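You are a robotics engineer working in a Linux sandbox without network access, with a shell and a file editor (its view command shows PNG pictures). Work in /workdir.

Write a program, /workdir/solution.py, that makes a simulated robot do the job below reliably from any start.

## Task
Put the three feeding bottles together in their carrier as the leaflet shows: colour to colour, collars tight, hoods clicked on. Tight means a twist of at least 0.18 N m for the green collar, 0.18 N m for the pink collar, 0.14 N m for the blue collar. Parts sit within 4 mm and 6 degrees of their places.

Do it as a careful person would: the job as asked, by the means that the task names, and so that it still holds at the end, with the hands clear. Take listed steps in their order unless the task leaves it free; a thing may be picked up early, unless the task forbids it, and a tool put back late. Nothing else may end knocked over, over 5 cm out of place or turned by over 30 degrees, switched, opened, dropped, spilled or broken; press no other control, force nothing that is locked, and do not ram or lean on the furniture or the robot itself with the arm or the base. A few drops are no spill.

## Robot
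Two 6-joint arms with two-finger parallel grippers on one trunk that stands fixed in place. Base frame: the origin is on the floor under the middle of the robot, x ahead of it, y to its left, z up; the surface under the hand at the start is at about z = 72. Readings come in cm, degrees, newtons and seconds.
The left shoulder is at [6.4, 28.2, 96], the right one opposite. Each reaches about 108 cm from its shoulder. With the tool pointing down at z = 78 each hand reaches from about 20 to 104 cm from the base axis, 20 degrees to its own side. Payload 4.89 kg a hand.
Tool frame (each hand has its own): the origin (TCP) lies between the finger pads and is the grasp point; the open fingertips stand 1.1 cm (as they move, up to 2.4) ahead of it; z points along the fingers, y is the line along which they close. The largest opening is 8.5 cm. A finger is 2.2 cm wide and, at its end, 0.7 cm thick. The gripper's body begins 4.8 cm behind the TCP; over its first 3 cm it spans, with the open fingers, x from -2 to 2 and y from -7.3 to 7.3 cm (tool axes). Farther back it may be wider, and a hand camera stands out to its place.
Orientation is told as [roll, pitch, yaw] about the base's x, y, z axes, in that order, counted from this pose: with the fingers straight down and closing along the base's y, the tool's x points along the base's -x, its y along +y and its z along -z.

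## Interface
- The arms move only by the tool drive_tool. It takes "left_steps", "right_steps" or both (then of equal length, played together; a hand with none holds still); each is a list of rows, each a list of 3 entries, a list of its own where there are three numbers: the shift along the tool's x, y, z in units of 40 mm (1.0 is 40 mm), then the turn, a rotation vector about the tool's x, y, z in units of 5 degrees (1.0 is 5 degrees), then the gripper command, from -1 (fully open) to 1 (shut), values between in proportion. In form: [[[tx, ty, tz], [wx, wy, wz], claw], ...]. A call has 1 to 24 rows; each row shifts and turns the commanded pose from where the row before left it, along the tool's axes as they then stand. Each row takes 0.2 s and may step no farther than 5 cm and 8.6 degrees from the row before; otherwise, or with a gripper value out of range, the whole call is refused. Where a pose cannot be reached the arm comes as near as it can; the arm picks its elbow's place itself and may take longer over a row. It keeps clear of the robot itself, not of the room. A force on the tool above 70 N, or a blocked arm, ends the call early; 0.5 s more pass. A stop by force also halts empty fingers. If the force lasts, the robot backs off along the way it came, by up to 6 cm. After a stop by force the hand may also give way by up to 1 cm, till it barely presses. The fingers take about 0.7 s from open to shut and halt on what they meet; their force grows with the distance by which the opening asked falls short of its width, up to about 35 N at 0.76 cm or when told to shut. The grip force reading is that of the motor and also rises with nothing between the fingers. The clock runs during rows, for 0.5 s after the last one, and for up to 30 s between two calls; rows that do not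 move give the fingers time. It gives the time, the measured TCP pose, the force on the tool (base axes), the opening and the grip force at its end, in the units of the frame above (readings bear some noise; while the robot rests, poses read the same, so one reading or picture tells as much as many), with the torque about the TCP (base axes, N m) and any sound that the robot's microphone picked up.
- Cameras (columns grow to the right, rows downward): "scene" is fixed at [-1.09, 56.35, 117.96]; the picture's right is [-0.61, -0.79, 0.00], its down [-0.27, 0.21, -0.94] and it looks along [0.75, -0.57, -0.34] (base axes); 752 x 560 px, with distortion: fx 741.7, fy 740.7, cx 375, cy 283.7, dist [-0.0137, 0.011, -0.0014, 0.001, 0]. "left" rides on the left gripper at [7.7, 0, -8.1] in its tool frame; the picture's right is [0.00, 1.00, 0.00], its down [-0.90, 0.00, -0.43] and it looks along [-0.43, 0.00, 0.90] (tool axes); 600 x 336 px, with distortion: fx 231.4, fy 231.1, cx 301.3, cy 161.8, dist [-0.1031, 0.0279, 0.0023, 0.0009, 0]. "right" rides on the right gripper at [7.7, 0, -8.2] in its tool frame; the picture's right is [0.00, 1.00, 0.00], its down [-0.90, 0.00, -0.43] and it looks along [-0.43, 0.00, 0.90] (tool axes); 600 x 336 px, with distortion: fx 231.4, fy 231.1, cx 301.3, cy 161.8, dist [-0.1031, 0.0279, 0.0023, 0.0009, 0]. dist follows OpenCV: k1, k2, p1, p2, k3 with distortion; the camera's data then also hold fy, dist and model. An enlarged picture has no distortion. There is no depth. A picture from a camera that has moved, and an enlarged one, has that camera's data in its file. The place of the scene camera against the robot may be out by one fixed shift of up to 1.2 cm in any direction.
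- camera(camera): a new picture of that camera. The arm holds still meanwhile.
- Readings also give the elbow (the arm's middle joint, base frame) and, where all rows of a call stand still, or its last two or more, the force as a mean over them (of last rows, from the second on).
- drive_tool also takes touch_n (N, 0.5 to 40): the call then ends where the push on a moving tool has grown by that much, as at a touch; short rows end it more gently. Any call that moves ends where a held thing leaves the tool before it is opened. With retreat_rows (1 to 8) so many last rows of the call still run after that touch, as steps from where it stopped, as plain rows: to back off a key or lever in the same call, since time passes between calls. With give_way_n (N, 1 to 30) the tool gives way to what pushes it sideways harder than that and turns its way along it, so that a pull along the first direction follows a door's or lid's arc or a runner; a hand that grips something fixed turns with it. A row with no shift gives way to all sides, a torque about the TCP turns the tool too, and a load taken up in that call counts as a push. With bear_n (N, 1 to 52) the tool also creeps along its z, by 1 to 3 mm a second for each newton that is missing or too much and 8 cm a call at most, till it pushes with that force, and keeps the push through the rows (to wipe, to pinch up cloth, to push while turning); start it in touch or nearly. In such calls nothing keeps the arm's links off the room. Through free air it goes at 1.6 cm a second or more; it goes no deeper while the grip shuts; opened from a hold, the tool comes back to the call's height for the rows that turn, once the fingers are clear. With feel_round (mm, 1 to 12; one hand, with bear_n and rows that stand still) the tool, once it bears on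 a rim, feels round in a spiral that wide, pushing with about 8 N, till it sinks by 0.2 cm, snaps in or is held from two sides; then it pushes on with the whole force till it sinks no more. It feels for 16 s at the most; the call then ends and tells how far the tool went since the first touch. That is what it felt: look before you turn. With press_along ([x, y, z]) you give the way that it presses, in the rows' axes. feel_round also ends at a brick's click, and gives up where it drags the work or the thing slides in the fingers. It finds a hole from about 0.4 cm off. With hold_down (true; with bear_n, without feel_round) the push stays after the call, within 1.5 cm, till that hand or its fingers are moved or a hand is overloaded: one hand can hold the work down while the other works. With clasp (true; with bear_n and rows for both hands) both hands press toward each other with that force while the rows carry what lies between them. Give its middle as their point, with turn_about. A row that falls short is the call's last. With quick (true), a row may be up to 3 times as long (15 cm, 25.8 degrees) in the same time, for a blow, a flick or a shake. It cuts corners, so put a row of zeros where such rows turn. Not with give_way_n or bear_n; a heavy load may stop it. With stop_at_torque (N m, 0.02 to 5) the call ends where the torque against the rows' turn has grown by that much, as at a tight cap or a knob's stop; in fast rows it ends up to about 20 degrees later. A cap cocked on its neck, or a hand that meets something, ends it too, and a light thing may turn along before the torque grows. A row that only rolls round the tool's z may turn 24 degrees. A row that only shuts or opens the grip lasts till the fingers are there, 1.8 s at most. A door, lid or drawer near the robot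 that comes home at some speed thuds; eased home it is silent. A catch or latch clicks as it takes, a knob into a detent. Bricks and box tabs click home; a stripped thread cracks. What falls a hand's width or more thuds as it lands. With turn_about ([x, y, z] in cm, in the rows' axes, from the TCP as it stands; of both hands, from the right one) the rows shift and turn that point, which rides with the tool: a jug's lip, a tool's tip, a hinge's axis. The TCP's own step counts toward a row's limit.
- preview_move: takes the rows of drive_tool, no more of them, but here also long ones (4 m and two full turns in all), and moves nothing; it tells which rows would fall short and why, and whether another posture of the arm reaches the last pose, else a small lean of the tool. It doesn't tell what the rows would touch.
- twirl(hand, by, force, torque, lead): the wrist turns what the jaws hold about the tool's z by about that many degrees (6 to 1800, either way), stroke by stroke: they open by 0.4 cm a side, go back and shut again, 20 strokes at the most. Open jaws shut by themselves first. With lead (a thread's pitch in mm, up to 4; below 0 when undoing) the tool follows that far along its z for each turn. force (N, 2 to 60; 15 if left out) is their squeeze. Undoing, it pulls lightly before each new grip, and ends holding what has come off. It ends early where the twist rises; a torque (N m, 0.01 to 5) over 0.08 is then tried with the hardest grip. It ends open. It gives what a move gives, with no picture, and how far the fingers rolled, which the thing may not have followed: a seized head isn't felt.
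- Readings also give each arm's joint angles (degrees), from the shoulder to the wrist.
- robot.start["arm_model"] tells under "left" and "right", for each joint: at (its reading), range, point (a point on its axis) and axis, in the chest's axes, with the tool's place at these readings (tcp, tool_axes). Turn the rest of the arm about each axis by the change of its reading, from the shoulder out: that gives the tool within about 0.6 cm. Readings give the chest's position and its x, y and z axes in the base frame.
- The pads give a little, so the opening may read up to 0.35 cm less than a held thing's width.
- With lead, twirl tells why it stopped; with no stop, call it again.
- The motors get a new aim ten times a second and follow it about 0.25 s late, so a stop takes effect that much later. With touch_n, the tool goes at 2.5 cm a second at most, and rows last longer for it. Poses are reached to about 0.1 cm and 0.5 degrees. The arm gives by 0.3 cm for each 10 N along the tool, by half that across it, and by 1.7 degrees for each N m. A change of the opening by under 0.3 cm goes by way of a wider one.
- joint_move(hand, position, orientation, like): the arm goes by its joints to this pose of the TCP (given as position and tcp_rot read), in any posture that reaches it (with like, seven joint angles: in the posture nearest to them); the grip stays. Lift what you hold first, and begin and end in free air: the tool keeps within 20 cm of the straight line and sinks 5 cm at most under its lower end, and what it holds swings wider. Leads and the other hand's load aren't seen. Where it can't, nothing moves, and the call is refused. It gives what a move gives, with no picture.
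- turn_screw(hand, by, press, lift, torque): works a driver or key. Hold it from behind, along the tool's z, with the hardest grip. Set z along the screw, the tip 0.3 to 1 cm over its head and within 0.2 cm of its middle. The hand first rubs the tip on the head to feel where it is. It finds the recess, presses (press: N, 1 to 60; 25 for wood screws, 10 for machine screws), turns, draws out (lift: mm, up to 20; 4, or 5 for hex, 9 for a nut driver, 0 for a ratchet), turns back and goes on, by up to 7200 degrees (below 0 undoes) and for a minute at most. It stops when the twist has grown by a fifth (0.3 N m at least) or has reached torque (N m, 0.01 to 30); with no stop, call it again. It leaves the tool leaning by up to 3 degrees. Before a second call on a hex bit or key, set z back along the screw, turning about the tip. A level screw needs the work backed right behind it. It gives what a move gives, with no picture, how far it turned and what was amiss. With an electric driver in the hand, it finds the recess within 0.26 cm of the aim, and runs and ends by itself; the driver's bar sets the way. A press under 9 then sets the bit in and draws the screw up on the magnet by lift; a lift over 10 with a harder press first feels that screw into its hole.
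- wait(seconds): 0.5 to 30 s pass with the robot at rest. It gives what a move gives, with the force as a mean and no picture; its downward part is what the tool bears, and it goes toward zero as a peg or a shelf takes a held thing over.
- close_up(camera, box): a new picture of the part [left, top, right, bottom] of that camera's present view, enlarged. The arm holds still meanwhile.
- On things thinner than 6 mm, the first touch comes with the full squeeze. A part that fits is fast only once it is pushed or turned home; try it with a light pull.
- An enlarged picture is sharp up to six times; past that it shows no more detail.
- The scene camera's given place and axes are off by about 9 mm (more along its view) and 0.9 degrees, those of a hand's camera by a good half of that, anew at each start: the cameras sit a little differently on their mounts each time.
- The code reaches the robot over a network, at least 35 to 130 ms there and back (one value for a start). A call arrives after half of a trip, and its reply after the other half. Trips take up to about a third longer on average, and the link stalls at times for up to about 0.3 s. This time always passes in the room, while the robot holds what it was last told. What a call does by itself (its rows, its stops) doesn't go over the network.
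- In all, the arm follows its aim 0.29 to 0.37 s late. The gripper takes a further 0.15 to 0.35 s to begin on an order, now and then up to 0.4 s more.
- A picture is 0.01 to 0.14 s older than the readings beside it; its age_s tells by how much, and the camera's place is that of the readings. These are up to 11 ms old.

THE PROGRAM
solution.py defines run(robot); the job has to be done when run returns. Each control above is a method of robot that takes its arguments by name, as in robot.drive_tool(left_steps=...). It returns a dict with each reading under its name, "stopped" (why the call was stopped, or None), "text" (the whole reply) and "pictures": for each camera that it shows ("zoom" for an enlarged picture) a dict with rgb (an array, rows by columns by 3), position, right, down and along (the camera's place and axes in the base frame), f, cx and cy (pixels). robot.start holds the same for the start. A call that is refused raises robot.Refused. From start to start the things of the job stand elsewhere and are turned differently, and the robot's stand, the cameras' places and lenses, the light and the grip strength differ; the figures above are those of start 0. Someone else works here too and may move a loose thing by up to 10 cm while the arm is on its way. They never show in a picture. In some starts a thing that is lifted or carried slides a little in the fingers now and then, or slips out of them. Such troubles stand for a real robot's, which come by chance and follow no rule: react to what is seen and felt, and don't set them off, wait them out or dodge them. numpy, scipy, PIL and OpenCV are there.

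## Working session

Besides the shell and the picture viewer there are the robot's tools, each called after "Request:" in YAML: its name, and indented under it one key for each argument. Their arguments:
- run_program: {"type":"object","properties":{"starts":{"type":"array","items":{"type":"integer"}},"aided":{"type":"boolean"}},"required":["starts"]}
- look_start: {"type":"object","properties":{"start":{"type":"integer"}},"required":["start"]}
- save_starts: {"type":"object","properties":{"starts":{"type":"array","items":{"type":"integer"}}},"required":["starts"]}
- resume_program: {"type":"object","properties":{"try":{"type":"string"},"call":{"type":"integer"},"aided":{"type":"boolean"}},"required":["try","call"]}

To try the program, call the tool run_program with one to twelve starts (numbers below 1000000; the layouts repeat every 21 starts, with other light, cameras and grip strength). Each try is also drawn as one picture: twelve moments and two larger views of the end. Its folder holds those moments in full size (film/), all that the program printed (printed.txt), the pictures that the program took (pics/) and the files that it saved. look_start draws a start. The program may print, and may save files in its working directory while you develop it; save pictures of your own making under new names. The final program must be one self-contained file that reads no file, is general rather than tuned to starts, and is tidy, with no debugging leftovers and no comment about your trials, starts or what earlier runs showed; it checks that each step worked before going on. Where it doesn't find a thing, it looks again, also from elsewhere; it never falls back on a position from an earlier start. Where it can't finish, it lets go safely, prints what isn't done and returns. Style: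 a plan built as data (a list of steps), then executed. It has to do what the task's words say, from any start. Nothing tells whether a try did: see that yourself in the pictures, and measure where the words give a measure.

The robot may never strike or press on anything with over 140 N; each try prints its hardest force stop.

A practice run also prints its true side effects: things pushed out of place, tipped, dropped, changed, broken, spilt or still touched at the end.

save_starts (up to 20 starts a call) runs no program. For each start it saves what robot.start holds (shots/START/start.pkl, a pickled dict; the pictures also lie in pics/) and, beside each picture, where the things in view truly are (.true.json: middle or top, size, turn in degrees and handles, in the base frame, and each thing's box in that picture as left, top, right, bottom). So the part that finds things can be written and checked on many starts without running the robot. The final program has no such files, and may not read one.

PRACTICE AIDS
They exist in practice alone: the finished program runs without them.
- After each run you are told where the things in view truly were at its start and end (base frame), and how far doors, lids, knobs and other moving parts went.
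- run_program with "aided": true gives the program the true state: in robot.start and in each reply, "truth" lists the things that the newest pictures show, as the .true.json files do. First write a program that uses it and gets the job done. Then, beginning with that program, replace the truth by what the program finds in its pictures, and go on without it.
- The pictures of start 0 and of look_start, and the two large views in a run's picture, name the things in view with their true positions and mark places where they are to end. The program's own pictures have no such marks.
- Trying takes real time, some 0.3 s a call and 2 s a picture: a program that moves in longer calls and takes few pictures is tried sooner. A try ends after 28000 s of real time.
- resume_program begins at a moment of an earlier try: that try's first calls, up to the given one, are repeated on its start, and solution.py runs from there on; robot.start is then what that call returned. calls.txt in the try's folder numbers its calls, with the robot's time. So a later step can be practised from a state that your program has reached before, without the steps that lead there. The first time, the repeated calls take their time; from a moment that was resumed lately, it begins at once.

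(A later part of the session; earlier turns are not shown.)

```bash
cd /workdir; cat src/c_view.py src/d_body.py
```

```text
# ---------------------------------------------------------------- pictures

SPOKES = unit([spoke for spoke in product((-1, 0, 1), repeat=3) if any(spoke)])


class Mount:
    """How a hand camera really sits, against its nominal place (a shift and a turn in its own axes),
    and the log colour in which it shows the grey board."""

    def __init__(self):
        self.shift, self.turn, self.grey = np.zeros(3), np.zeros(3), np.zeros(3)


class View:
    """A hand camera's picture, taken with the tool at that pose. pieces are the sets of balls, such as
    the fingers, that are in its way."""

    def __init__(self, picture, mount, tool, pieces=()):
        self.rgb, self.mount, self.tool, self.pieces = picture["rgb"], mount, tool, pieces
        self.f = np.array([picture["f"], picture.get("fy", picture["f"])], float)
        self.centre = np.array([picture["cx"], picture["cy"]], float) - 0.5
        self.dist = np.array(picture.get("dist", np.zeros(5)), float)
        self.size = np.array(self.rgb.shape[1::-1])
        self.levels, self.masks = [np.log(self.rgb.astype(np.float32) + 12)], {}
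        self.update()

    def update(self):
        """Takes up the mount's present calibration."""
        self.eye = self.tool.place(CAMERA.at + CAMERA.axes @ self.mount.shift)
        self.axes = self.tool.axes @ CAMERA.axes @ Rotation.from_rotvec(self.mount.turn).as_matrix()
        self.cover = None

    def project(self, points):
        local = (points - self.eye) @ self.axes
        x, y = np.clip(np.moveaxis(local[..., :2] / np.maximum(local[..., 2:], 0.5), -1, 0), -4, 4)
        k1, k2, p1, p2, k3 = self.dist
        r2 = x * x + y * y
        gain = 1 + r2 * (k1 + r2 * (k2 + r2 * k3))
        bent = np.stack([x * gain + 2 * p1 * x * y + p2 * (r2 + 2 * x * x),
                         y * gain + p1 * (r2 + 2 * y * y) + 2 * p2 * x * y], -1)
        return np.where(((local[..., 2] > 0.5) & (r2 < 4))[..., None], bent * self.f + self.centre, -1e3)

    def pixel_size(self, point):
        return max((point - self.eye) @ self.axes[:, 2], 1.0) / self.f[0]

    def locate(self, points):
        """The rows and columns of the points, and which of them are in the picture and not behind the gripper."""
        if self.cover is None:
            self.cover = np.full(self.rgb.shape[:2], np.inf, np.float32)
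            for piece in self.pieces:
                rim = (piece[:, None, :3] + (piece[:, None, 3:] + 0.05) * SPOKES).reshape(-1, 3)
                np.minimum(self.cover, ((rim - self.eye) @ self.axes[:, 2]).min(), out=self.cover, where=self.area(rim))
        pixels = self.project(points)
        inside = np.all((pixels > 2) & (pixels < self.size - 3), axis=-1)
        u, v = np.moveaxis(np.where(inside[..., None], pixels + 0.5, 0).astype(int), -1, 0)
        return v, u, inside & ((points - self.eye) @ self.axes[:, 2] < self.cover[v, u])

    def area(self, points):
        """The pixels within the outline of the points."""
        pixels, mask = self.project(points), np.zeros(self.rgb.shape[:2], np.uint8)
        pixels = pixels[pixels[:, 0] != -1e3]
        if len(pixels) > 2:
            cv2.fillConvexPoly(mask, cv2.convexHull(pixels.astype(np.int32)), 1)
        return mask > 0

    def shows(self, points):
        return self.locate(points)[2]

    def coloured(self, colour):
        """How much each pixel looks like that colour, from 0 to 1, and where that tells anything:
        wide white areas, such as the floor, do not."""
        if colour not in self.masks:
            red, green, blue = np.moveaxis(cv2.GaussianBlur(self.levels[0], None, 0.6) - self.mount.grey, -1, 0)
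            warm, greenish, light = red - blue, green - (red + blue) / 2, (red + green + blue) / 3
            ramps = {"green": [(greenish, 0.12, 0.22)], "pink": [(greenish, -0.1, -0.2)], "blue": [(warm, -0.14, -0.28)],
                     "amber": [(warm, 0.54, 0.68), (greenish, -0.05, 0.02)],
                     "white": [(warm, 0.02, 0.06), (warm, 0.28, 0.18), (np.abs(greenish), 0.08, 0.04), (light, -0.45, 0.1)]}
            mask = np.prod([np.clip((x - none) / (full - none), 0, 1) for x, none, full in ramps[colour]], axis=0)
            telling = np.ones(mask.shape, bool)
            if colour == "white":
                width = int(5 * self.f[0] / max(self.eye[2] - 78, 10))
                wide = cv2.morphologyEx(np.uint8(mask > 0.15), cv2.MORPH_CLOSE, np.ones((3, 3)))
                wide = cv2.morphologyEx(wide, cv2.MORPH_OPEN, np.ones((width, width)))
                telling = cv2.dilate(wide, np.ones((width // 4 + 1,) * 2)) == 0
            self.masks[colour] = mask, telling
        return self.masks[colour]

    def sample(self, points, grain=0.0):
        """Log colours where the points (rows, columns, 3) fall, smoothed to about grain pixels."""
        level = int(np.clip(np.log2(max(grain, 1)), 0, 4))
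        while len(self.levels) <= level:
            self.levels.append(cv2.pyrDown(self.levels[-1]))
        pixels = (self.project(points) / 2 ** level).astype(np.float32)
        return cv2.remap(self.levels[level], pixels, None, cv2.INTER_LINEAR, borderMode=cv2.BORDER_REPLICATE)


class Edges:
    """A part's predicted edges in one picture, with how much the picture looks like that edge at
    each offset along their normals."""
    STEPS = 24

    def __init__(self, part, view, reach, others=()):
        points, normals, free = part.outline(view.eye)
        seen = view.shows(points) & view.shows(points + 0.15 * normals)
        self.share = seen.mean() if len(seen) else 0.0
        for other in others:
            if seen.any():
                seen[seen] = ~other.hides(points[seen], view.eye)
        self.points, self.normals, self.free, self.view = points[seen], normals[seen], free[seen], view
        self.count = int(seen.sum())
        if not self.count:
            return
        pixel = view.pixel_size(self.points.mean(axis=0))
        self.step = max(reach / self.STEPS, pixel / 2)
        self.blur = max(2 * self.step, pixel, 0.025)
        offsets = self.step * np.arange(-self.STEPS, self.STEPS + 1)
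        colours = view.sample(self.points[:, None] + offsets[:, None] * self.normals[:, None], self.blur / pixel)
        sigma = self.blur / self.step
        fall = -ndimage.gaussian_filter1d(colours, sigma, axis=1, order=1, mode="nearest") * sigma * 3.0
        plain = np.hypot(0.7 * fall.mean(-1), 1.5 * fall.std(-1))
        signed = fall @ np.array(TINTS.get(part.colour, (0, 0, 0)), np.float32)
        weight = np.where(self.free, 0.15, 1.0)[:, None] if part.kind != "dot" else 0.0
        self.strength = weight * plain + (1 - weight) * signed if part.colour in TINTS else plain
        self.likeness = np.tanh(self.strength / 0.2) * np.where(self.free, 1.0, 0.5)[:, None]

    def nearest(self, expected, spread):
        """The offset of the likeliest edge about each expected offset, and its weight."""
        s = self.strength
        index = np.arange(1, s.shape[1] - 1)
        peak = (s[:, 1:-1] >= s[:, :-2]) & (s[:, 1:-1] > s[:, 2:])
        miss = ((index - self.STEPS) * self.step - expected[:, None]) / max(spread, 1.5 * self.step)
        merit = np.where(peak, np.maximum(self.likeness[:, 1:-1], 0), 0) * np.exp(-0.5 * miss ** 2)
        best, rows = merit.argmax(axis=1) + 1, np.arange(len(s))
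        a, b, c = s[rows, best - 1], s[rows, best], s[rows, best + 1]
        vertex = np.clip(0.5 * (a - c) / np.minimum(a - 2 * b + c, -1e-9), -0.5, 0.5)
        return (best + vertex - self.STEPS) * self.step, merit.max(axis=1)


def best_change(edges, slopes, spread, stiffness, pull=0.0, search=True, widths=(2.0, 1.5, 1.0, 1.0)):
    """The change of the unknowns that lays the edges on the pictures. slopes tells how each edge
    point's offset depends on them; spread is how far each may be off; stiffness and pull state a
    quadratic prior. Returns the change and the mean likeness reached."""
    slope = np.concatenate(slopes)
    step = np.concatenate([np.full(e.count, e.step) for e in edges])
    likeness = np.concatenate([e.likeness for e in edges])
    rows = np.arange(len(slope))

    def merit(changes, use=rows):
        index = np.rint(changes @ slope[use].T / step[use]).astype(int) + Edges.STEPS
        return likeness[use, np.clip(index, 0, 2 * Edges.STEPS)].mean(axis=-1)

    change = np.zeros(slope.shape[1])
    if search:
        random, use = np.random.default_rng(0), rows[::1 + len(rows) // 500]
        shape = np.linalg.cholesky(np.linalg.inv(np.diag(1 / np.square(spread)) + stiffness))
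        change = shape @ shape.T @ (pull + change)
        for scale in (1.0, 0.6, 0.35, 0.2):
            trials = change + scale * np.r_[np.zeros((1, len(change))), random.normal(size=(300, len(change)))] @ shape.T
            cost = 0.5 * np.sum(trials @ stiffness * trials, axis=1) - trials @ (pull + 0 * change)
            change = trials[np.argmax(merit(trials, use) - 0.003 * cost)]
    for width in widths:
        found = [e.nearest(s @ change, width * e.blur) for e, s in zip(edges, slopes)]
        offset, weight = (np.concatenate(column) for column in zip(*found))
        weight = weight / np.concatenate([np.full(e.count, 2 * e.blur) for e in edges]) ** 2
        normal = slope.T @ (weight[:, None] * slope) + stiffness + np.diag(0.1 / np.square(spread))
        change = np.linalg.solve(normal, slope.T @ (weight * offset) + pull)
    return change, float(merit(change))


def neighbours(part, things):
    """The things that may hide some of the part."""
    return [thing for thing in things
            if isinstance(thing, Part) and thing is not part and apart(thing.middle, part.middle) < 20]


def fit(part, views, reaches, things=(), lean=10.0, prior=None):
    """The part moved so that its edges lie on those in the views, searching as far as each of the
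    reaches in turn. lean is how many degrees its axis may be off (with 0 it is kept); prior(part)
    gives further (direction, point, distance, tolerance) conditions on where points of it lie."""
    others = neighbours(part, things)
    for stage, reach in enumerate(reaches):
        edges = [e for e in (Edges(part, view, reach, others) for view in views) if e.count > 8]
        if not edges:
            return replace(part, score=0.0)
        middle, turns = part.middle, np.array(across(part.axis)).T

        def slope(points, normals):
            return np.c_[normals, np.cross(points - middle, normals) @ turns]

        stiffness, pull = np.diag([0, 0, 0, 1e10, 1e10]) * (lean == 0), np.zeros(5)
        for direction, point, distance, tolerance in prior(part) if prior else ():
            row = slope(point[None], direction[None])[0]
            stiffness += np.outer(row, row) / tolerance ** 2
            pull += row * (distance - point @ direction) / tolerance ** 2
        spread = np.array([0.4 * reach] * 3 + [np.radians(lean + 0.1) * reach / reaches[0]] * 2)
        change, score = best_change(edges, [slope(e.points, e.normals) for e in edges], spread, stiffness, pull,
                                    search=stage == 0 or reach > 0.3)
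        axis = Rotation.from_rotvec(turns @ change[3:]).apply(part.axis)
        part = replace(part, foot=middle + change[:3] - axis * part.solid.height / 2, axis=axis, score=score)
    return part


# ---------------------------------------------------------------- the robot's body

OPEN = 8.5
SIDE = {"left": 1, "right": -1}
CAMERA = Pose(np.array([7.69, 0.0, -8.12]), turn([0, 1, 0], -25.5) @ turn(UP, 90))


def fingertip(gap):
    """How far the fingertips stand ahead of the TCP."""
    return np.sqrt(5.715 ** 2 - (3.73 - (OPEN - gap) / 2) ** 2) - 3.23


def balls(corner, edges, radius, spacing):
    """Balls (x, y, z, radius) that fill the box spanned by the edges from the corner."""
    points = np.array([corner], float)
    for edge in np.array(edges, float):
        shares = np.linspace(0, 1, int(np.ceil(np.linalg.norm(edge) / spacing)) + 1)
        points = (points[:, None] + shares[:, None] * edge).reshape(-1, 3)
    return np.c_[points, np.full(len(points), radius)]


@cache
def gripper(gap):
    """The gripper's pieces in the tool frame, each as balls. The first four are the fingers, the last
    four the pieces behind the camera."""
    half, tip = gap / 2, fingertip(gap)
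    joint, elbow = np.array([0, half + 0.8, tip - 4.3]), np.array([0, half + 2.6, tip - 5.0])
    knuckle = np.array([0, *(np.interp(gap, [1.2, 5.2, 8.5], path) for path in ([5.8, 6.2, 6.6], [-6.6, -7.7, -8.7]))])
    root, motor = np.array([0, 1.3, -7.7]), np.array([0, 3.1, -8.4])

    def link(a, b, width):
        return balls(a - [width, 0, 0], [b - a, (2 * width, 0, 0)], 0.65, 0.9)

    finger = [balls((-0.85, half + 0.36, tip - 0.3), [(1.7, 0, 0), (0, 0, -3.2)], 0.36, 0.6),
              balls((-0.7, half + 0.9, tip - 1.05), [(1.4, 0, 0), (0, 0, -2.7)], 0.5, 0.7),
              link(joint, root, 1.3), link(joint, elbow, 0.8), link(elbow, knuckle, 0.8), link(knuckle, motor, 0.8)]
    return [piece * [1, side, 1, 1] for piece in finger for side in (1, -1)] + [
        balls((-1.0, -1.8, -5.7), [(2.0, 0, 0), (0, 3.6, 0)], 0.95, 1.0),
        balls((0, -2.4, -8.0), [(0, 4.8, 0)], 2.1, 1.6),
        balls((-4.5, -0.6, -9.1), [(0, 1.2, 0), (0, 0, -2.2)], 1.0, 1.2),
        balls((7.4, -1.5, -9.0), [(1.7, 0, 0), (0, 3.0, 0), (0, 0, -1.7)], 1.0, 1.7),
        balls((3.8, 0, -12.0), [(3.2, 0, 1.4)], 1.6, 1.6),
        balls((0, 0, -12.2), [(0, 0, -12.0)], 4.2, 3.0)]


@dataclass
class Posture:
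    """How an arm stands at a tool pose. spare is how many degrees are left until a joint is at its end or
    the arm meets itself; lower and upper are the arm below and above the elbow, as balls."""
    roll: float
    spare: float
    lower: np.ndarray
    upper: np.ndarray


def arm_plane(hand, at, pointing):
    """The shoulder, the wrist, the normal of the arm's plane, and the axis of the second wrist joint."""
    shoulder, wrist = np.array([6.0, 42.0 * SIDE[hand], 96.0]), at - 24.2 * pointing
    out = np.hypot(*(wrist - shoulder)[:2])
    normal = heading(bearing(wrist - shoulder) + SIDE[hand] * np.degrees(np.arcsin(13.4 / max(out, 13.4))) + 90)
    return shoulder, wrist, normal, unit(np.cross(pointing, normal))


def posture(hand, pose):
    shoulder, wrist, normal, axis = arm_plane(hand, pose.at, pose.axes[:, 2])
    forward, bend = np.cross(normal, UP), wrist - 10.0 * axis
    out, rise = (bend - shoulder) @ forward, (bend - shoulder)[2]
    cosine = (out ** 2 + rise ** 2 - 42.5 ** 2 - 39.2 ** 2) / (2 * 42.5 * 39.2)
    fold = np.arccos(np.clip(cosine, -1, 1))
    lift = np.arctan2(out, rise) - np.arctan2(39.2 * np.sin(fold), 42.5 + 39.2 * np.cos(fold))
    pitch = np.degrees(lift + fold + np.arctan2(axis[2], axis @ forward))
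    roll = np.degrees(np.arctan2(axis @ pose.axes[:, 1], -axis @ pose.axes[:, 0]))
    swing = angle_between(pose.axes[:, 2], SIDE[hand] * normal)
    spare = min(175 - abs(roll), np.degrees(fold) - 15, 158 - np.degrees(fold), 273 - pitch, 388 - pitch - np.degrees(fold),
                pitch + 66, 95 + np.degrees(lift), swing - 35, 170 - swing, np.hypot(*(wrist - shoulder)[:2]) - 18)
    elbow = shoulder + 42.5 * (np.sin(lift) * forward + np.cos(lift) * UP)
    offset = SIDE[hand] * 13.4 * normal
    lower = [balls(wrist + 2 * axis, [-14.5 * axis], 4.8, 3.7), balls(bend, [offset], 4.8, 3.7),
             balls(bend + offset, [elbow - bend - offset], 7.5, 6.0)]
    upper = [balls(shoulder - offset, [elbow - shoulder], 6.5, 6.0),
             *(balls(joint, [-1.5 * offset], 6.5, 6.0) for joint in (shoulder, elbow))]
    return Posture(roll, spare, np.concatenate(lower), np.concatenate(upper))


def glide(hand, start, goal, step=4.5, degrees=7.5, via=()):
    """Poses from just after start up to goal, in straight lines by way of the points via, within the wrist's roll."""
    rolls, corners = [posture(hand, pose).roll for pose in (start, goal)], np.array([start.at, *via, goal.at])
    marks = np.r_[0, np.cumsum(np.linalg.norm(np.diff(corners, axis=0), axis=1) + 1e-6)]
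    count = int(np.ceil(marks[-1] / step))
    while True:
        poses = [start]
        for share in np.arange(1, count + 1) / count:
            at = np.array([np.interp(share * marks[-1], marks, column) for column in corners.T])
            pointing = unit(start.axes[:, 2] + share * (goal.axes[:, 2] - start.axes[:, 2]))
            x = turn(pointing, rolls[0] + share * (rolls[1] - rolls[0])) @ -arm_plane(hand, at, pointing)[3]
            poses.append(Pose(at, np.array([x, np.cross(pointing, x), pointing]).T))
        turns = Rotation.from_matrix([a.axes.T @ b.axes for a, b in zip(poses, poses[1:])]).magnitude()
        if np.degrees(turns.max()) <= degrees or count > 200:
            return poses[1:]
        count = int(np.ceil(count * np.degrees(turns.max()) / degrees))


def skin(load):
    """What the fingers hold, as a list of no or one piece."""
    return [np.pad(load.surface(1.0), ((0, 0), (0, 1)))] if load else []


def placed(pose, spheres):
    return np.c_[pose.place(spheres[:, :3]), spheres[:, 3]]


def hull(hand, pose, gap, load=None):
    """The gripper, the arm up to the elbow and what the fingers hold, as balls in the base frame."""
    return np.r_[placed(pose, np.concatenate(gripper(round(gap, 1)) + skin(load))), posture(hand, pose).lower]


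def body(hand, pose, gap, load=None):
    """The hull with the upper arm."""
    return np.r_[hull(hand, pose, gap, load), posture(hand, pose).upper]


def distance_between(first, second):
    """The least distance between two sets of balls."""
    return (cdist(first[:, :3], second[:, :3]) - first[:, 3:] - second[:, 3]).min()


def camera_pose(eye, target, yaw):
    """The tool pose whose camera looks from eye at target, with the fingers on the side of the heading yaw."""
    along = unit(target - eye)
    right = unit(heading(yaw + 90) - along * (heading(yaw + 90) @ along))
    axes = np.array([right, np.cross(along, right), along]).T @ CAMERA.axes.T
    return Pose(eye - axes @ CAMERA.at, axes)
```

```bash
cd /workdir; cat src/e_rig.py src/f_find.py
```

```text
# ---------------------------------------------------------------- moving

TOOL_DOWN = np.diag([-1.0, 1.0, -1.0])
PARKED = {hand: Pose(np.array([42.0, 55.0 * SIDE[hand], 106.0]), TOOL_DOWN) for hand in HANDS}
ROOMY, LOW, SLOPE = 2.5, 2.0, 1.5
GROUND = ("table", "board")


class World:
    """What is known of the things on the table."""

    def __init__(self):
        self.table = 72.0
        self.carrier = self.board = None
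        self.fixed, self.loose, self.mounted, self.ruled_out = [], [], {}, []

    def things(self):
        always = [block("trunk", (-23, -25, 0), (13, 25, 115)), block("table", (0, -120, 60), (150, 120, self.table))]
        carrier = self.carrier.things() if self.carrier else []
        return [*always, *self.fixed, *carrier, *self.loose, *self.mounted.values()]

    def stack(self, colour):
        """The cup of that colour and what is in it."""
        return [self.carrier.cups[colour]] + [part for (_, place), part in self.mounted.items() if place == colour]

    def distances(self, spheres):
        """The distance of the spheres from each thing that is near them."""
        points, radii, things = spheres[:, :3], spheres[:, 3], self.things()
        near = cdist([thing.middle for thing in things], points) - radii < [[thing.size + ROOMY] for thing in things]
        return {thing: (thing.distance(points[close]) - radii[close]).min()
                for thing, close in zip(things, near) if close.any()}

    def room(self, spheres):
        return min(ROOMY + 0.5, *self.distances(spheres).values())

    def ground(self, points):
        """The height of the board or the table under the points."""
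        over = np.all(np.abs(self.board.pose.local(points)[..., :2]) < self.board.extent[:2] / 2, axis=-1)
        return np.where(over, self.board.pose.at[2], self.table)

    def lowest(self, part):
        """The point of the part that is nearest to the ground under it."""
        points = part.surface(0.4)
        return points[np.argmin(points[:, 2] - self.ground(points))]

    def rise(self, part):
        """How high the part is over the ground."""
        point = self.lowest(part)
        return point[2] - self.ground(point)

    def perched(self, part):
        """Whether the part is on something other than the table and the board."""
        return self.rise(part) > 0.35

    def loose_top(self):
        """The height under which a loose thing may stand anywhere."""
        return max([part.surface()[:, 2].max() for part in self.loose], default=self.table)

    def relief(self):
        """A function that tells how far balls have to rise to keep LOW away from all that is on the table."""
        low, high = np.array([0, -100]), np.array([150, 100])

        def cells(points):
            return tuple(np.rint(np.clip(points[:, :2], low, high - 1) - low).astype(int).T)

        heights = self.ground(level_grid(low, high, 0.0, 1))
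        points = np.concatenate([thing.surface() for thing in self.things() if thing.kind not in (*GROUND, "trunk")])
        np.maximum.at(heights, cells(points), points[:, 2])
        widened = np.array([cv2.dilate(heights, cv2.getStructuringElement(cv2.MORPH_ELLIPSE, (2 * reach + 1,) * 2))
                            for reach in range(12)])
        return lambda spheres: np.max(widened[np.ceil(spheres[:, 3] + LOW).astype(int), *cells(spheres)]
                                      + LOW + spheres[:, 3] - spheres[:, 2])

    def hazard(self, points):
        """How bad a fall from the points would be: worse from higher up, by the table's edge and by the carrier."""
        back = points[:, 0] - self.board.middle[0] + 7
        beside = self.carrier.plate.distance(points * [1, 1, 0] + self.carrier.pose.at * UP)
        place = 1 + (back / np.where(back > 0, 12, 4)) ** 2 + np.maximum(3 - beside / 2, 0)
        return place * np.maximum(points[:, 2] - self.table, 1)


class Arm:
    """One arm: its readings, the pose and opening last asked of it, and what it holds (in the tool frame)."""

    def __init__(self, name, start):
        self.name, self.mount, self.lens, self.load = name, Mount(), start["pictures"][name], None
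        self.read(start)
        self.aim, self.asked, self.grip, self.way_out = self.pose, OPEN, None, 0.0

    def read(self, reply):
        turned = Rotation.from_euler("xyz", reply[f"{self.name}_tcp_rot"], degrees=True).as_matrix()
        self.pose = Pose(np.array(reply[f"{self.name}_position"], float), turned @ TOOL_DOWN)
        self.gap, self.moment = reply[f"{self.name}_finger_gap"], np.array(reply[f"{self.name}_moment"])

    def holds(self):
        """Whether something keeps the fingers from the opening asked."""
        return self.gap > self.asked + 0.17

    def hull(self, pose):
        return hull(self.name, pose, max(self.gap, self.asked), self.load)

    def body(self):
        return body(self.name, self.pose, max(self.gap, self.asked), self.load)


class Rig:
    """The robot's arms and cameras."""

    def __init__(self, robot, world):
        self.robot, self.world = robot, world
        self.arms = [Arm(hand, robot.start) for hand in HANDS]
        self.heard = ""

    def other(self, arm):
        return self.arms[1 - self.arms.index(arm)]

    def drive(self, arm, aims, preview=False, **options):
        """Plays the aims, one to a row; each is a pose or an opening. Tells whether the move was stopped."""
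        for first in range(0, len(aims), 24):
            rows = []
            for aim in aims[first:first + 24]:
                pose, arm.asked = (aim, arm.asked) if isinstance(aim, Pose) else (arm.aim, float(np.clip(aim, 0, OPEN)))
                twist = Rotation.from_matrix(arm.aim.axes.T @ pose.axes).as_rotvec(degrees=True)
                rows.append([(arm.aim.local(pose.at) / 4).tolist(), (twist / 5).round(9).tolist(), 1 - 2 * arm.asked / OPEN])
                arm.aim = pose
            steps = {f"{arm.name}_steps": rows}
            if preview and "fall short" in self.robot.preview_move(**steps)["text"]:
                raise Trouble(f"the {arm.name} hand's way is out of reach")
            reply = self.robot.drive_tool(**steps, **options)
            self.heard += " ".join(line for line in reply["text"].splitlines() if line.startswith("heard"))
            for each in self.arms:
                each.read(reply)
            if reply["stopped"]:
                arm.aim = arm.pose
            for each in self.arms:
                if each.load and not each.holds():
                    name, each.load, each.way_out = each.load.name, None, max(each.way_out, 1.0)
                    raise Changed(f"the {name} has left the fingers")
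            if reply["stopped"]:
                return True
        return False

    def feel_in(self, arm, force):
        """Presses the load down, feeling round for the way in."""
        self.drive(arm, [arm.aim] * 3, bear_n=force, feel_round=3, press_along=(-UP @ arm.aim.axes).tolist())
        arm.aim = arm.pose

    def shift(self, arm, goal, step=2.0, rest=1, **options):
        """Goes straight to the goal and rests there for some rows. Tells whether the move was stopped."""
        return self.drive(arm, glide(arm.name, arm.aim, goal, step) + [goal] * rest, **options)

    def settle(self, arm, goal, tolerance=0.06):
        """Takes out what is left between the tool, which is in free air, and the goal."""
        for _ in range(3):
            if apart(arm.pose.at, goal.at) < tolerance and np.abs(arm.pose.axes - goal.axes).max() < tolerance / 6:
                return
            arm.aim = arm.pose
            if self.shift(arm, goal):
                raise Trouble(f"the {arm.name} hand was stopped")

    def room(self, arm, poses):
        """The least distance of the arm, at these poses, from the things and from the other arm."""
        if min(posture(arm.name, pose).spare for pose in poses) < 0:
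            return -np.inf
        hulls, other = [arm.hull(pose) for pose in poses], self.other(arm).body()
        return min(self.world.room(np.concatenate(hulls)), *(distance_between(each, other) for each in hulls))

    def route(self, arm, goal):
        """The lowest free way to the goal (up, across and down), or None."""
        ends = (arm.aim, goal)
        wanted = [min(self.room(arm, [end]) - 0.3, ROOMY - 1) for end in ends]
        floor = self.world.loose_top() + 1 if apart(goal.at[:2], arm.aim.at[:2]) > 5 else self.world.table
        ways = []
        for height in np.arange(min(end.at[2] for end in ends), 122, 3.0):
            above = [end.shifted(UP * max(height - end.at[2], 0)) for end in ends]
            legs = [glide(arm.name, a, b) for a, b in zip((ends[0], *above), (*above, goal))]
            crossing = above[:1] + legs[1]
            lowest = min((spheres[:, 2] - spheres[:, 3]).min() for spheres in map(arm.hull, crossing))
            rooms = np.array([self.room(arm, poses) for poses in (legs[0], crossing, legs[2])])
            path = [pose for leg, rise in zip(legs, (above[0].at[2] - ends[0].at[2], 1, above[1].at[2] - goal.at[2]))
                    if rise > 0 for pose in leg + leg[-1:]]
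            if lowest >= floor and np.all(rooms >= [wanted[0], ROOMY, wanted[1]]):
                return path
            if rooms.min() >= max(min(0.2, *wanted), -1.0):
                ways.append((rooms.min() + rooms[1] + min(lowest - floor, 0) / 4, path))
        return max(ways, key=lambda way: way[0], default=(0, None))[1]

    def low_route(self, arm, goal):
        """The way to the goal on which a load that slips would come to the least harm, or None. It keeps just
        over the table, goes round the things or over them, and climbs late."""
        world, start, relief = self.world, arm.aim, self.world.relief()
        level, held, load = Pose(np.r_[goal.at[:2], start.at[2]], goal.axes), arm.hull(start), start.carried(arm.load)

        def rises(places, hulls):
            """How far to raise the hulls, from the start to the goal, for a way that is free and not too steep."""
            needed = np.array([relief(spheres) for spheres in hulls])
            needed[[0, -1]] = np.maximum(needed[[0, -1]], [0, goal.at[2] - start.at[2]])
            return (needed - SLOPE * cdist(places, places)).max(axis=1)

        corners = np.array([start.at, goal.at, world.board.pose.place([-12, 0, 0])])
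        grid = level_grid(corners.min(axis=0) - 9, corners.max(axis=0) + 9, start.at[2], 2)
        shifts = np.r_[[start.at], grid.reshape(-1, 3), [level.at]] - start.at
        raised = shifts + rises(shifts, (held + [*shift, 0] for shift in shifts))[:, None] * UP
        hazards, steps = world.hazard(raised + [*load.middle[:2], world.lowest(load)[2]]), cdist(shifts, shifts) + 0.01
        onward = dijkstra(steps * (steps < 5) * (hazards + hazards[:, None]), indices=-1, return_predecessors=True)[1]
        via = [0]
        while onward[via[-1]] >= 0:
            via.append(onward[via[-1]])
        poses = [start, *glide(arm.name, start, level, 2.5, via=start.at + shifts[via])]
        heights = rises([pose.at for pose in poses], map(arm.hull, poses))
        poses = [start, *(pose.shifted(rise * UP) for pose, rise in zip(poses, heights)), goal]
        path = [pose for a, b in zip(poses, poses[1:]) for pose in glide(arm.name, a, b, 4.7, 8)]
        return path if self.room(arm, path) > max(min(self.room(arm, [start, goal]), LOW) - 0.7, 0) else None

    def travel(self, arm, goal, gap=None, alone=True, low=False):
        """Goes to the goal through free air, if need be by way of its parking place. If alone, the other
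        arm is parked first."""
        if alone:
            self.park(self.other(arm))
        if gap is not None:
            arm.asked = gap
        route = low and self.low_route(arm, goal) or self.route(arm, goal)
        if route is None and goal is not PARKED[arm.name]:
            self.travel(arm, PARKED[arm.name], alone=False)
            route = self.route(arm, goal)
        if route is None:
            raise Trouble(f"the {arm.name} hand has no free way")
        if self.drive(arm, route + [goal], preview=True):
            raise Changed(f"the {arm.name} hand was stopped on its way")
        self.settle(arm, goal, 0.5)
        if apart(arm.pose.at, goal.at) > 1:
            raise Trouble(f"the {arm.name} hand fell short")

    def park(self, arm):
        """Takes the arm out of the way; the other one goes first if it hems this one in."""
        if apart(arm.aim.at, PARKED[arm.name].at) > 1:
            for each in [arm] if self.route(arm, PARKED[arm.name]) else [self.other(arm), arm]:
                self.travel(each, PARKED[each.name], alone=False)

    def view_from(self, arm, eye, target, yaw):
        """Takes the camera to eye or, failing that, to the nearest free place toward the robot or higher up."""
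        for back, rise in sorted(product(range(0, 25, 4), range(0, 17, 4)), key=sum):
            goal = camera_pose(eye + [-back, 0, rise], target, yaw)
            if self.world.room(arm.hull(goal)) >= ROOMY and posture(arm.name, goal).spare > 10:
                return self.travel(arm, goal)
        raise Trouble(f"the {arm.name} camera has no place to look from")

    def look(self, arm, target=None, radius=None, at_load=False):
        """A picture from the arm's camera; with a target, enlarged to show that radius about it."""
        if target is None:
            picture = self.robot.camera(camera=arm.name)["pictures"][arm.name]
        else:
            whole = View(arm.lens, arm.mount, arm.pose)
            half = whole.size / 2 * np.clip(2 * radius / whole.pixel_size(target) / whole.size[1], 1 / 6, 1)
            middle = np.clip(whole.project(target), half, whole.size - half)
            box = np.r_[middle - half, middle + half].astype(int).tolist()
            picture = self.robot.close_up(camera=arm.name, box=box)["pictures"]["zoom"]
        pieces = [placed(each.pose, piece) for each in self.arms if apart(each.pose.at, arm.pose.at) < 45
                  for piece in gripper(round(each.gap, 1))[:-4 if each is arm else None]
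                  + skin(None if at_load else each.load)]
        return View(picture, arm.mount, arm.pose, pieces)


# ---------------------------------------------------------------- finding the fixtures

def level_grid(low, high, z, cell):
    x, y = np.meshgrid(np.arange(low[0], high[0], cell), np.arange(low[1], high[1], cell), indexing="ij")
    return np.stack([x, y, np.full_like(x, z)], -1)


def peaks(score, count, width):
    """The indices of the highest local maxima."""
    found = np.argwhere(score == ndimage.maximum_filter(score, width))
    return [tuple(index) for index in found[np.argsort(-score[tuple(found.T)])[:count]]]


def spot_carrier(view, table):
    """Where the carrier may stand, by the rows of three colour marks in the picture."""
    grid = level_grid((20, -60), (105, 60), table + Carrier.RISE, 0.3)
    colours, seen = view.sample(grid), view.shows(grid)
    marks = {}
    for colour in COLOURS:
        tint = colours @ np.array(TINTS[colour], np.float32)
        contrast = cv2.GaussianBlur(tint, None, 1.5) - cv2.morphologyEx(tint, cv2.MORPH_OPEN, np.ones((11, 11)))
        contrast = np.where(seen, cv2.GaussianBlur(contrast, None, 1.5), 0)
        marks[colour] = [grid[index] for index in peaks(contrast, 15, 9) if contrast[index] > 0.15]
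    for order in permutations(COLOURS):
        for first, middle, last in product(*(marks[colour] for colour in order)):
            if abs(apart(first, last) - 2 * Carrier.PITCH) < 1.3 and apart(middle, (first + last) / 2) < 0.7:
                axes = turn(UP, bearing(first - last) - 90)
                yield Carrier(Pose((first + middle + last) / 3 + Carrier.MARKS * axes[:, 0], axes), order)


def fit_carrier(carrier, views, reaches, others=(), mounts=(), table=None):
    """The carrier moved to lie on its edges in the views, and how well it does. The mounts given are
    calibrated along with it; its height then follows the pictures too, starting from the table's."""
    score = 0.0
    for reach in reaches:
        cups = list(carrier.cups.values())
        features = carrier.dots + (cups if reach < 0.6 else [])
        edges = [Edges(feature, view, reach, [thing for thing in (*cups, *others) if thing is not feature])
                 for view in views for feature in features if view.shows(feature.foot[None])[0]]
        edges, slopes = [e for e in edges if e.count > 8], []
        if not edges:
            return carrier, 0.0
        for e in edges:
            camera = -np.c_[e.normals @ e.view.axes, np.cross(e.points - e.view.eye, e.normals) @ e.view.axes]
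            slopes.append(np.column_stack([e.normals, np.cross(e.points - carrier.pose.at, e.normals) @ UP]
                                          + [camera * (mount is e.view.mount) for mount in mounts]))
        tolerances = np.r_[50, 50, 0.3 if mounts else 1e-3, 5, [0.5, 0.5, 0.5, 0.01, 0.01, 0.01] * len(mounts)]
        wrong = np.concatenate([[0, 0, carrier.pose.at[2] - table - Carrier.RISE if mounts else 0, 0]]
                               + [np.r_[mount.shift, mount.turn] for mount in mounts])
        change, score = best_change(edges, slopes, tolerances, np.diag(tolerances ** -2.0), -wrong / tolerances ** 2,
                                    search=False, widths=(6, 4, 2, 1) if reach > 0.4 else (2, 1.5, 1))
        axes = turn(UP, np.degrees(change[3])) @ carrier.pose.axes
        carrier = replace(carrier, pose=Pose(carrier.pose.at + change[:3], axes))
        for mount, step in zip(mounts, change[4:].reshape(-1, 6)):
            mount.shift, mount.turn = mount.shift + step[:3], mount.turn + step[3:]
        for view in views:
            view.update()
    return carrier, score


def find_carrier(views, table):
    """The carrier as the clearest of the views shows it, or None. In doubt, its marks face the robot."""
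    found = [fit_carrier(guess, [view], (1.0, 0.6)) for view in views for guess in spot_carrier(view, table)
             if view.shows(np.array([cup.middle for cup in guess.cups.values()])).all()]
    carrier, score = max(found, key=lambda each: each[1] + 0.05 * each[0].pose.axes[0, 0], default=(None, 0))
    return carrier if score > 0.45 else None


def fit_slab(slab, views, reaches):
    """The slab slid and turned on the table to lie on its edges in the views, and how well it does."""
    for reach in reaches:
        edges = [e for e in (Edges(slab, view, reach) for view in views) if e.count > 4]
        if not edges:
            return slab, 0.0
        slopes = [np.c_[e.normals[:, :2], np.cross(e.points - slab.pose.at, e.normals) @ UP] for e in edges]
        change, score = best_change(edges, slopes, np.array([0.5, 0.5, 0.015]) * reach, np.zeros((3, 3)))
        pose = slab.pose.turned(turn(UP, np.degrees(change[2])), slab.pose.at).shifted([*change[:2], 0])
        slab = replace(slab, pose=pose)
    return slab, score


def find_pegs(views, board):
    """The three pegs, at whichever end of the board they show."""
    ends = [[Part("peg", "grey", board.pose.place([-9 * end, y * end, 0])) for y in (17, 24.5, 32)] for end in (1, -1)]
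    return max(ends, key=lambda pegs: sum(fit(peg, views, (0.5,), lean=0).score for peg in pegs))


def find_board(views, carrier):
    """The draining board that the carrier stands on. Its grey tells the cameras' colour cast."""
    guess = Slab("board", "slate", Pose(carrier.pose.place([-6.0, 0, -0.6]), carrier.pose.axes), np.array([30.0, 74.0, 1.0]))
    board = fit_slab(guess, views, (8, 3, 1.5, 0.8))[0]
    patch = board.pose.place(level_grid((-14, -36), (14, 36), 0, 1.5).reshape(1, -1, 3))
    for mount in {view.mount for view in views}:
        samples = [view.sample(patch)[view.shows(patch)] for view in views if view.mount is mount]
        mount.grey = np.median(np.concatenate(samples), axis=0)
    return board


def find_leaflet(views, carrier):
    """The leaflet, which leans back behind the carrier, with its stand."""
    leaning, extent = carrier.pose.axes @ turn([0, 1, 0], -63.2), np.array([29.7, 42.0, 0.2])
    guesses = [Slab("leaflet", "paper", Pose(carrier.pose.place([x, y, 13.25 - Carrier.RISE]), leaning), extent)
               for x, y in product((19, 27), (-24, -12, 0, 12, 24))]
    face = max((fit_slab(guess, views, (10, 5, 2.5, 1.2)) for guess in guesses), key=lambda each: each[1])[0]
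    return replace(face, extent=face.extent + [0, 0, 17])
```

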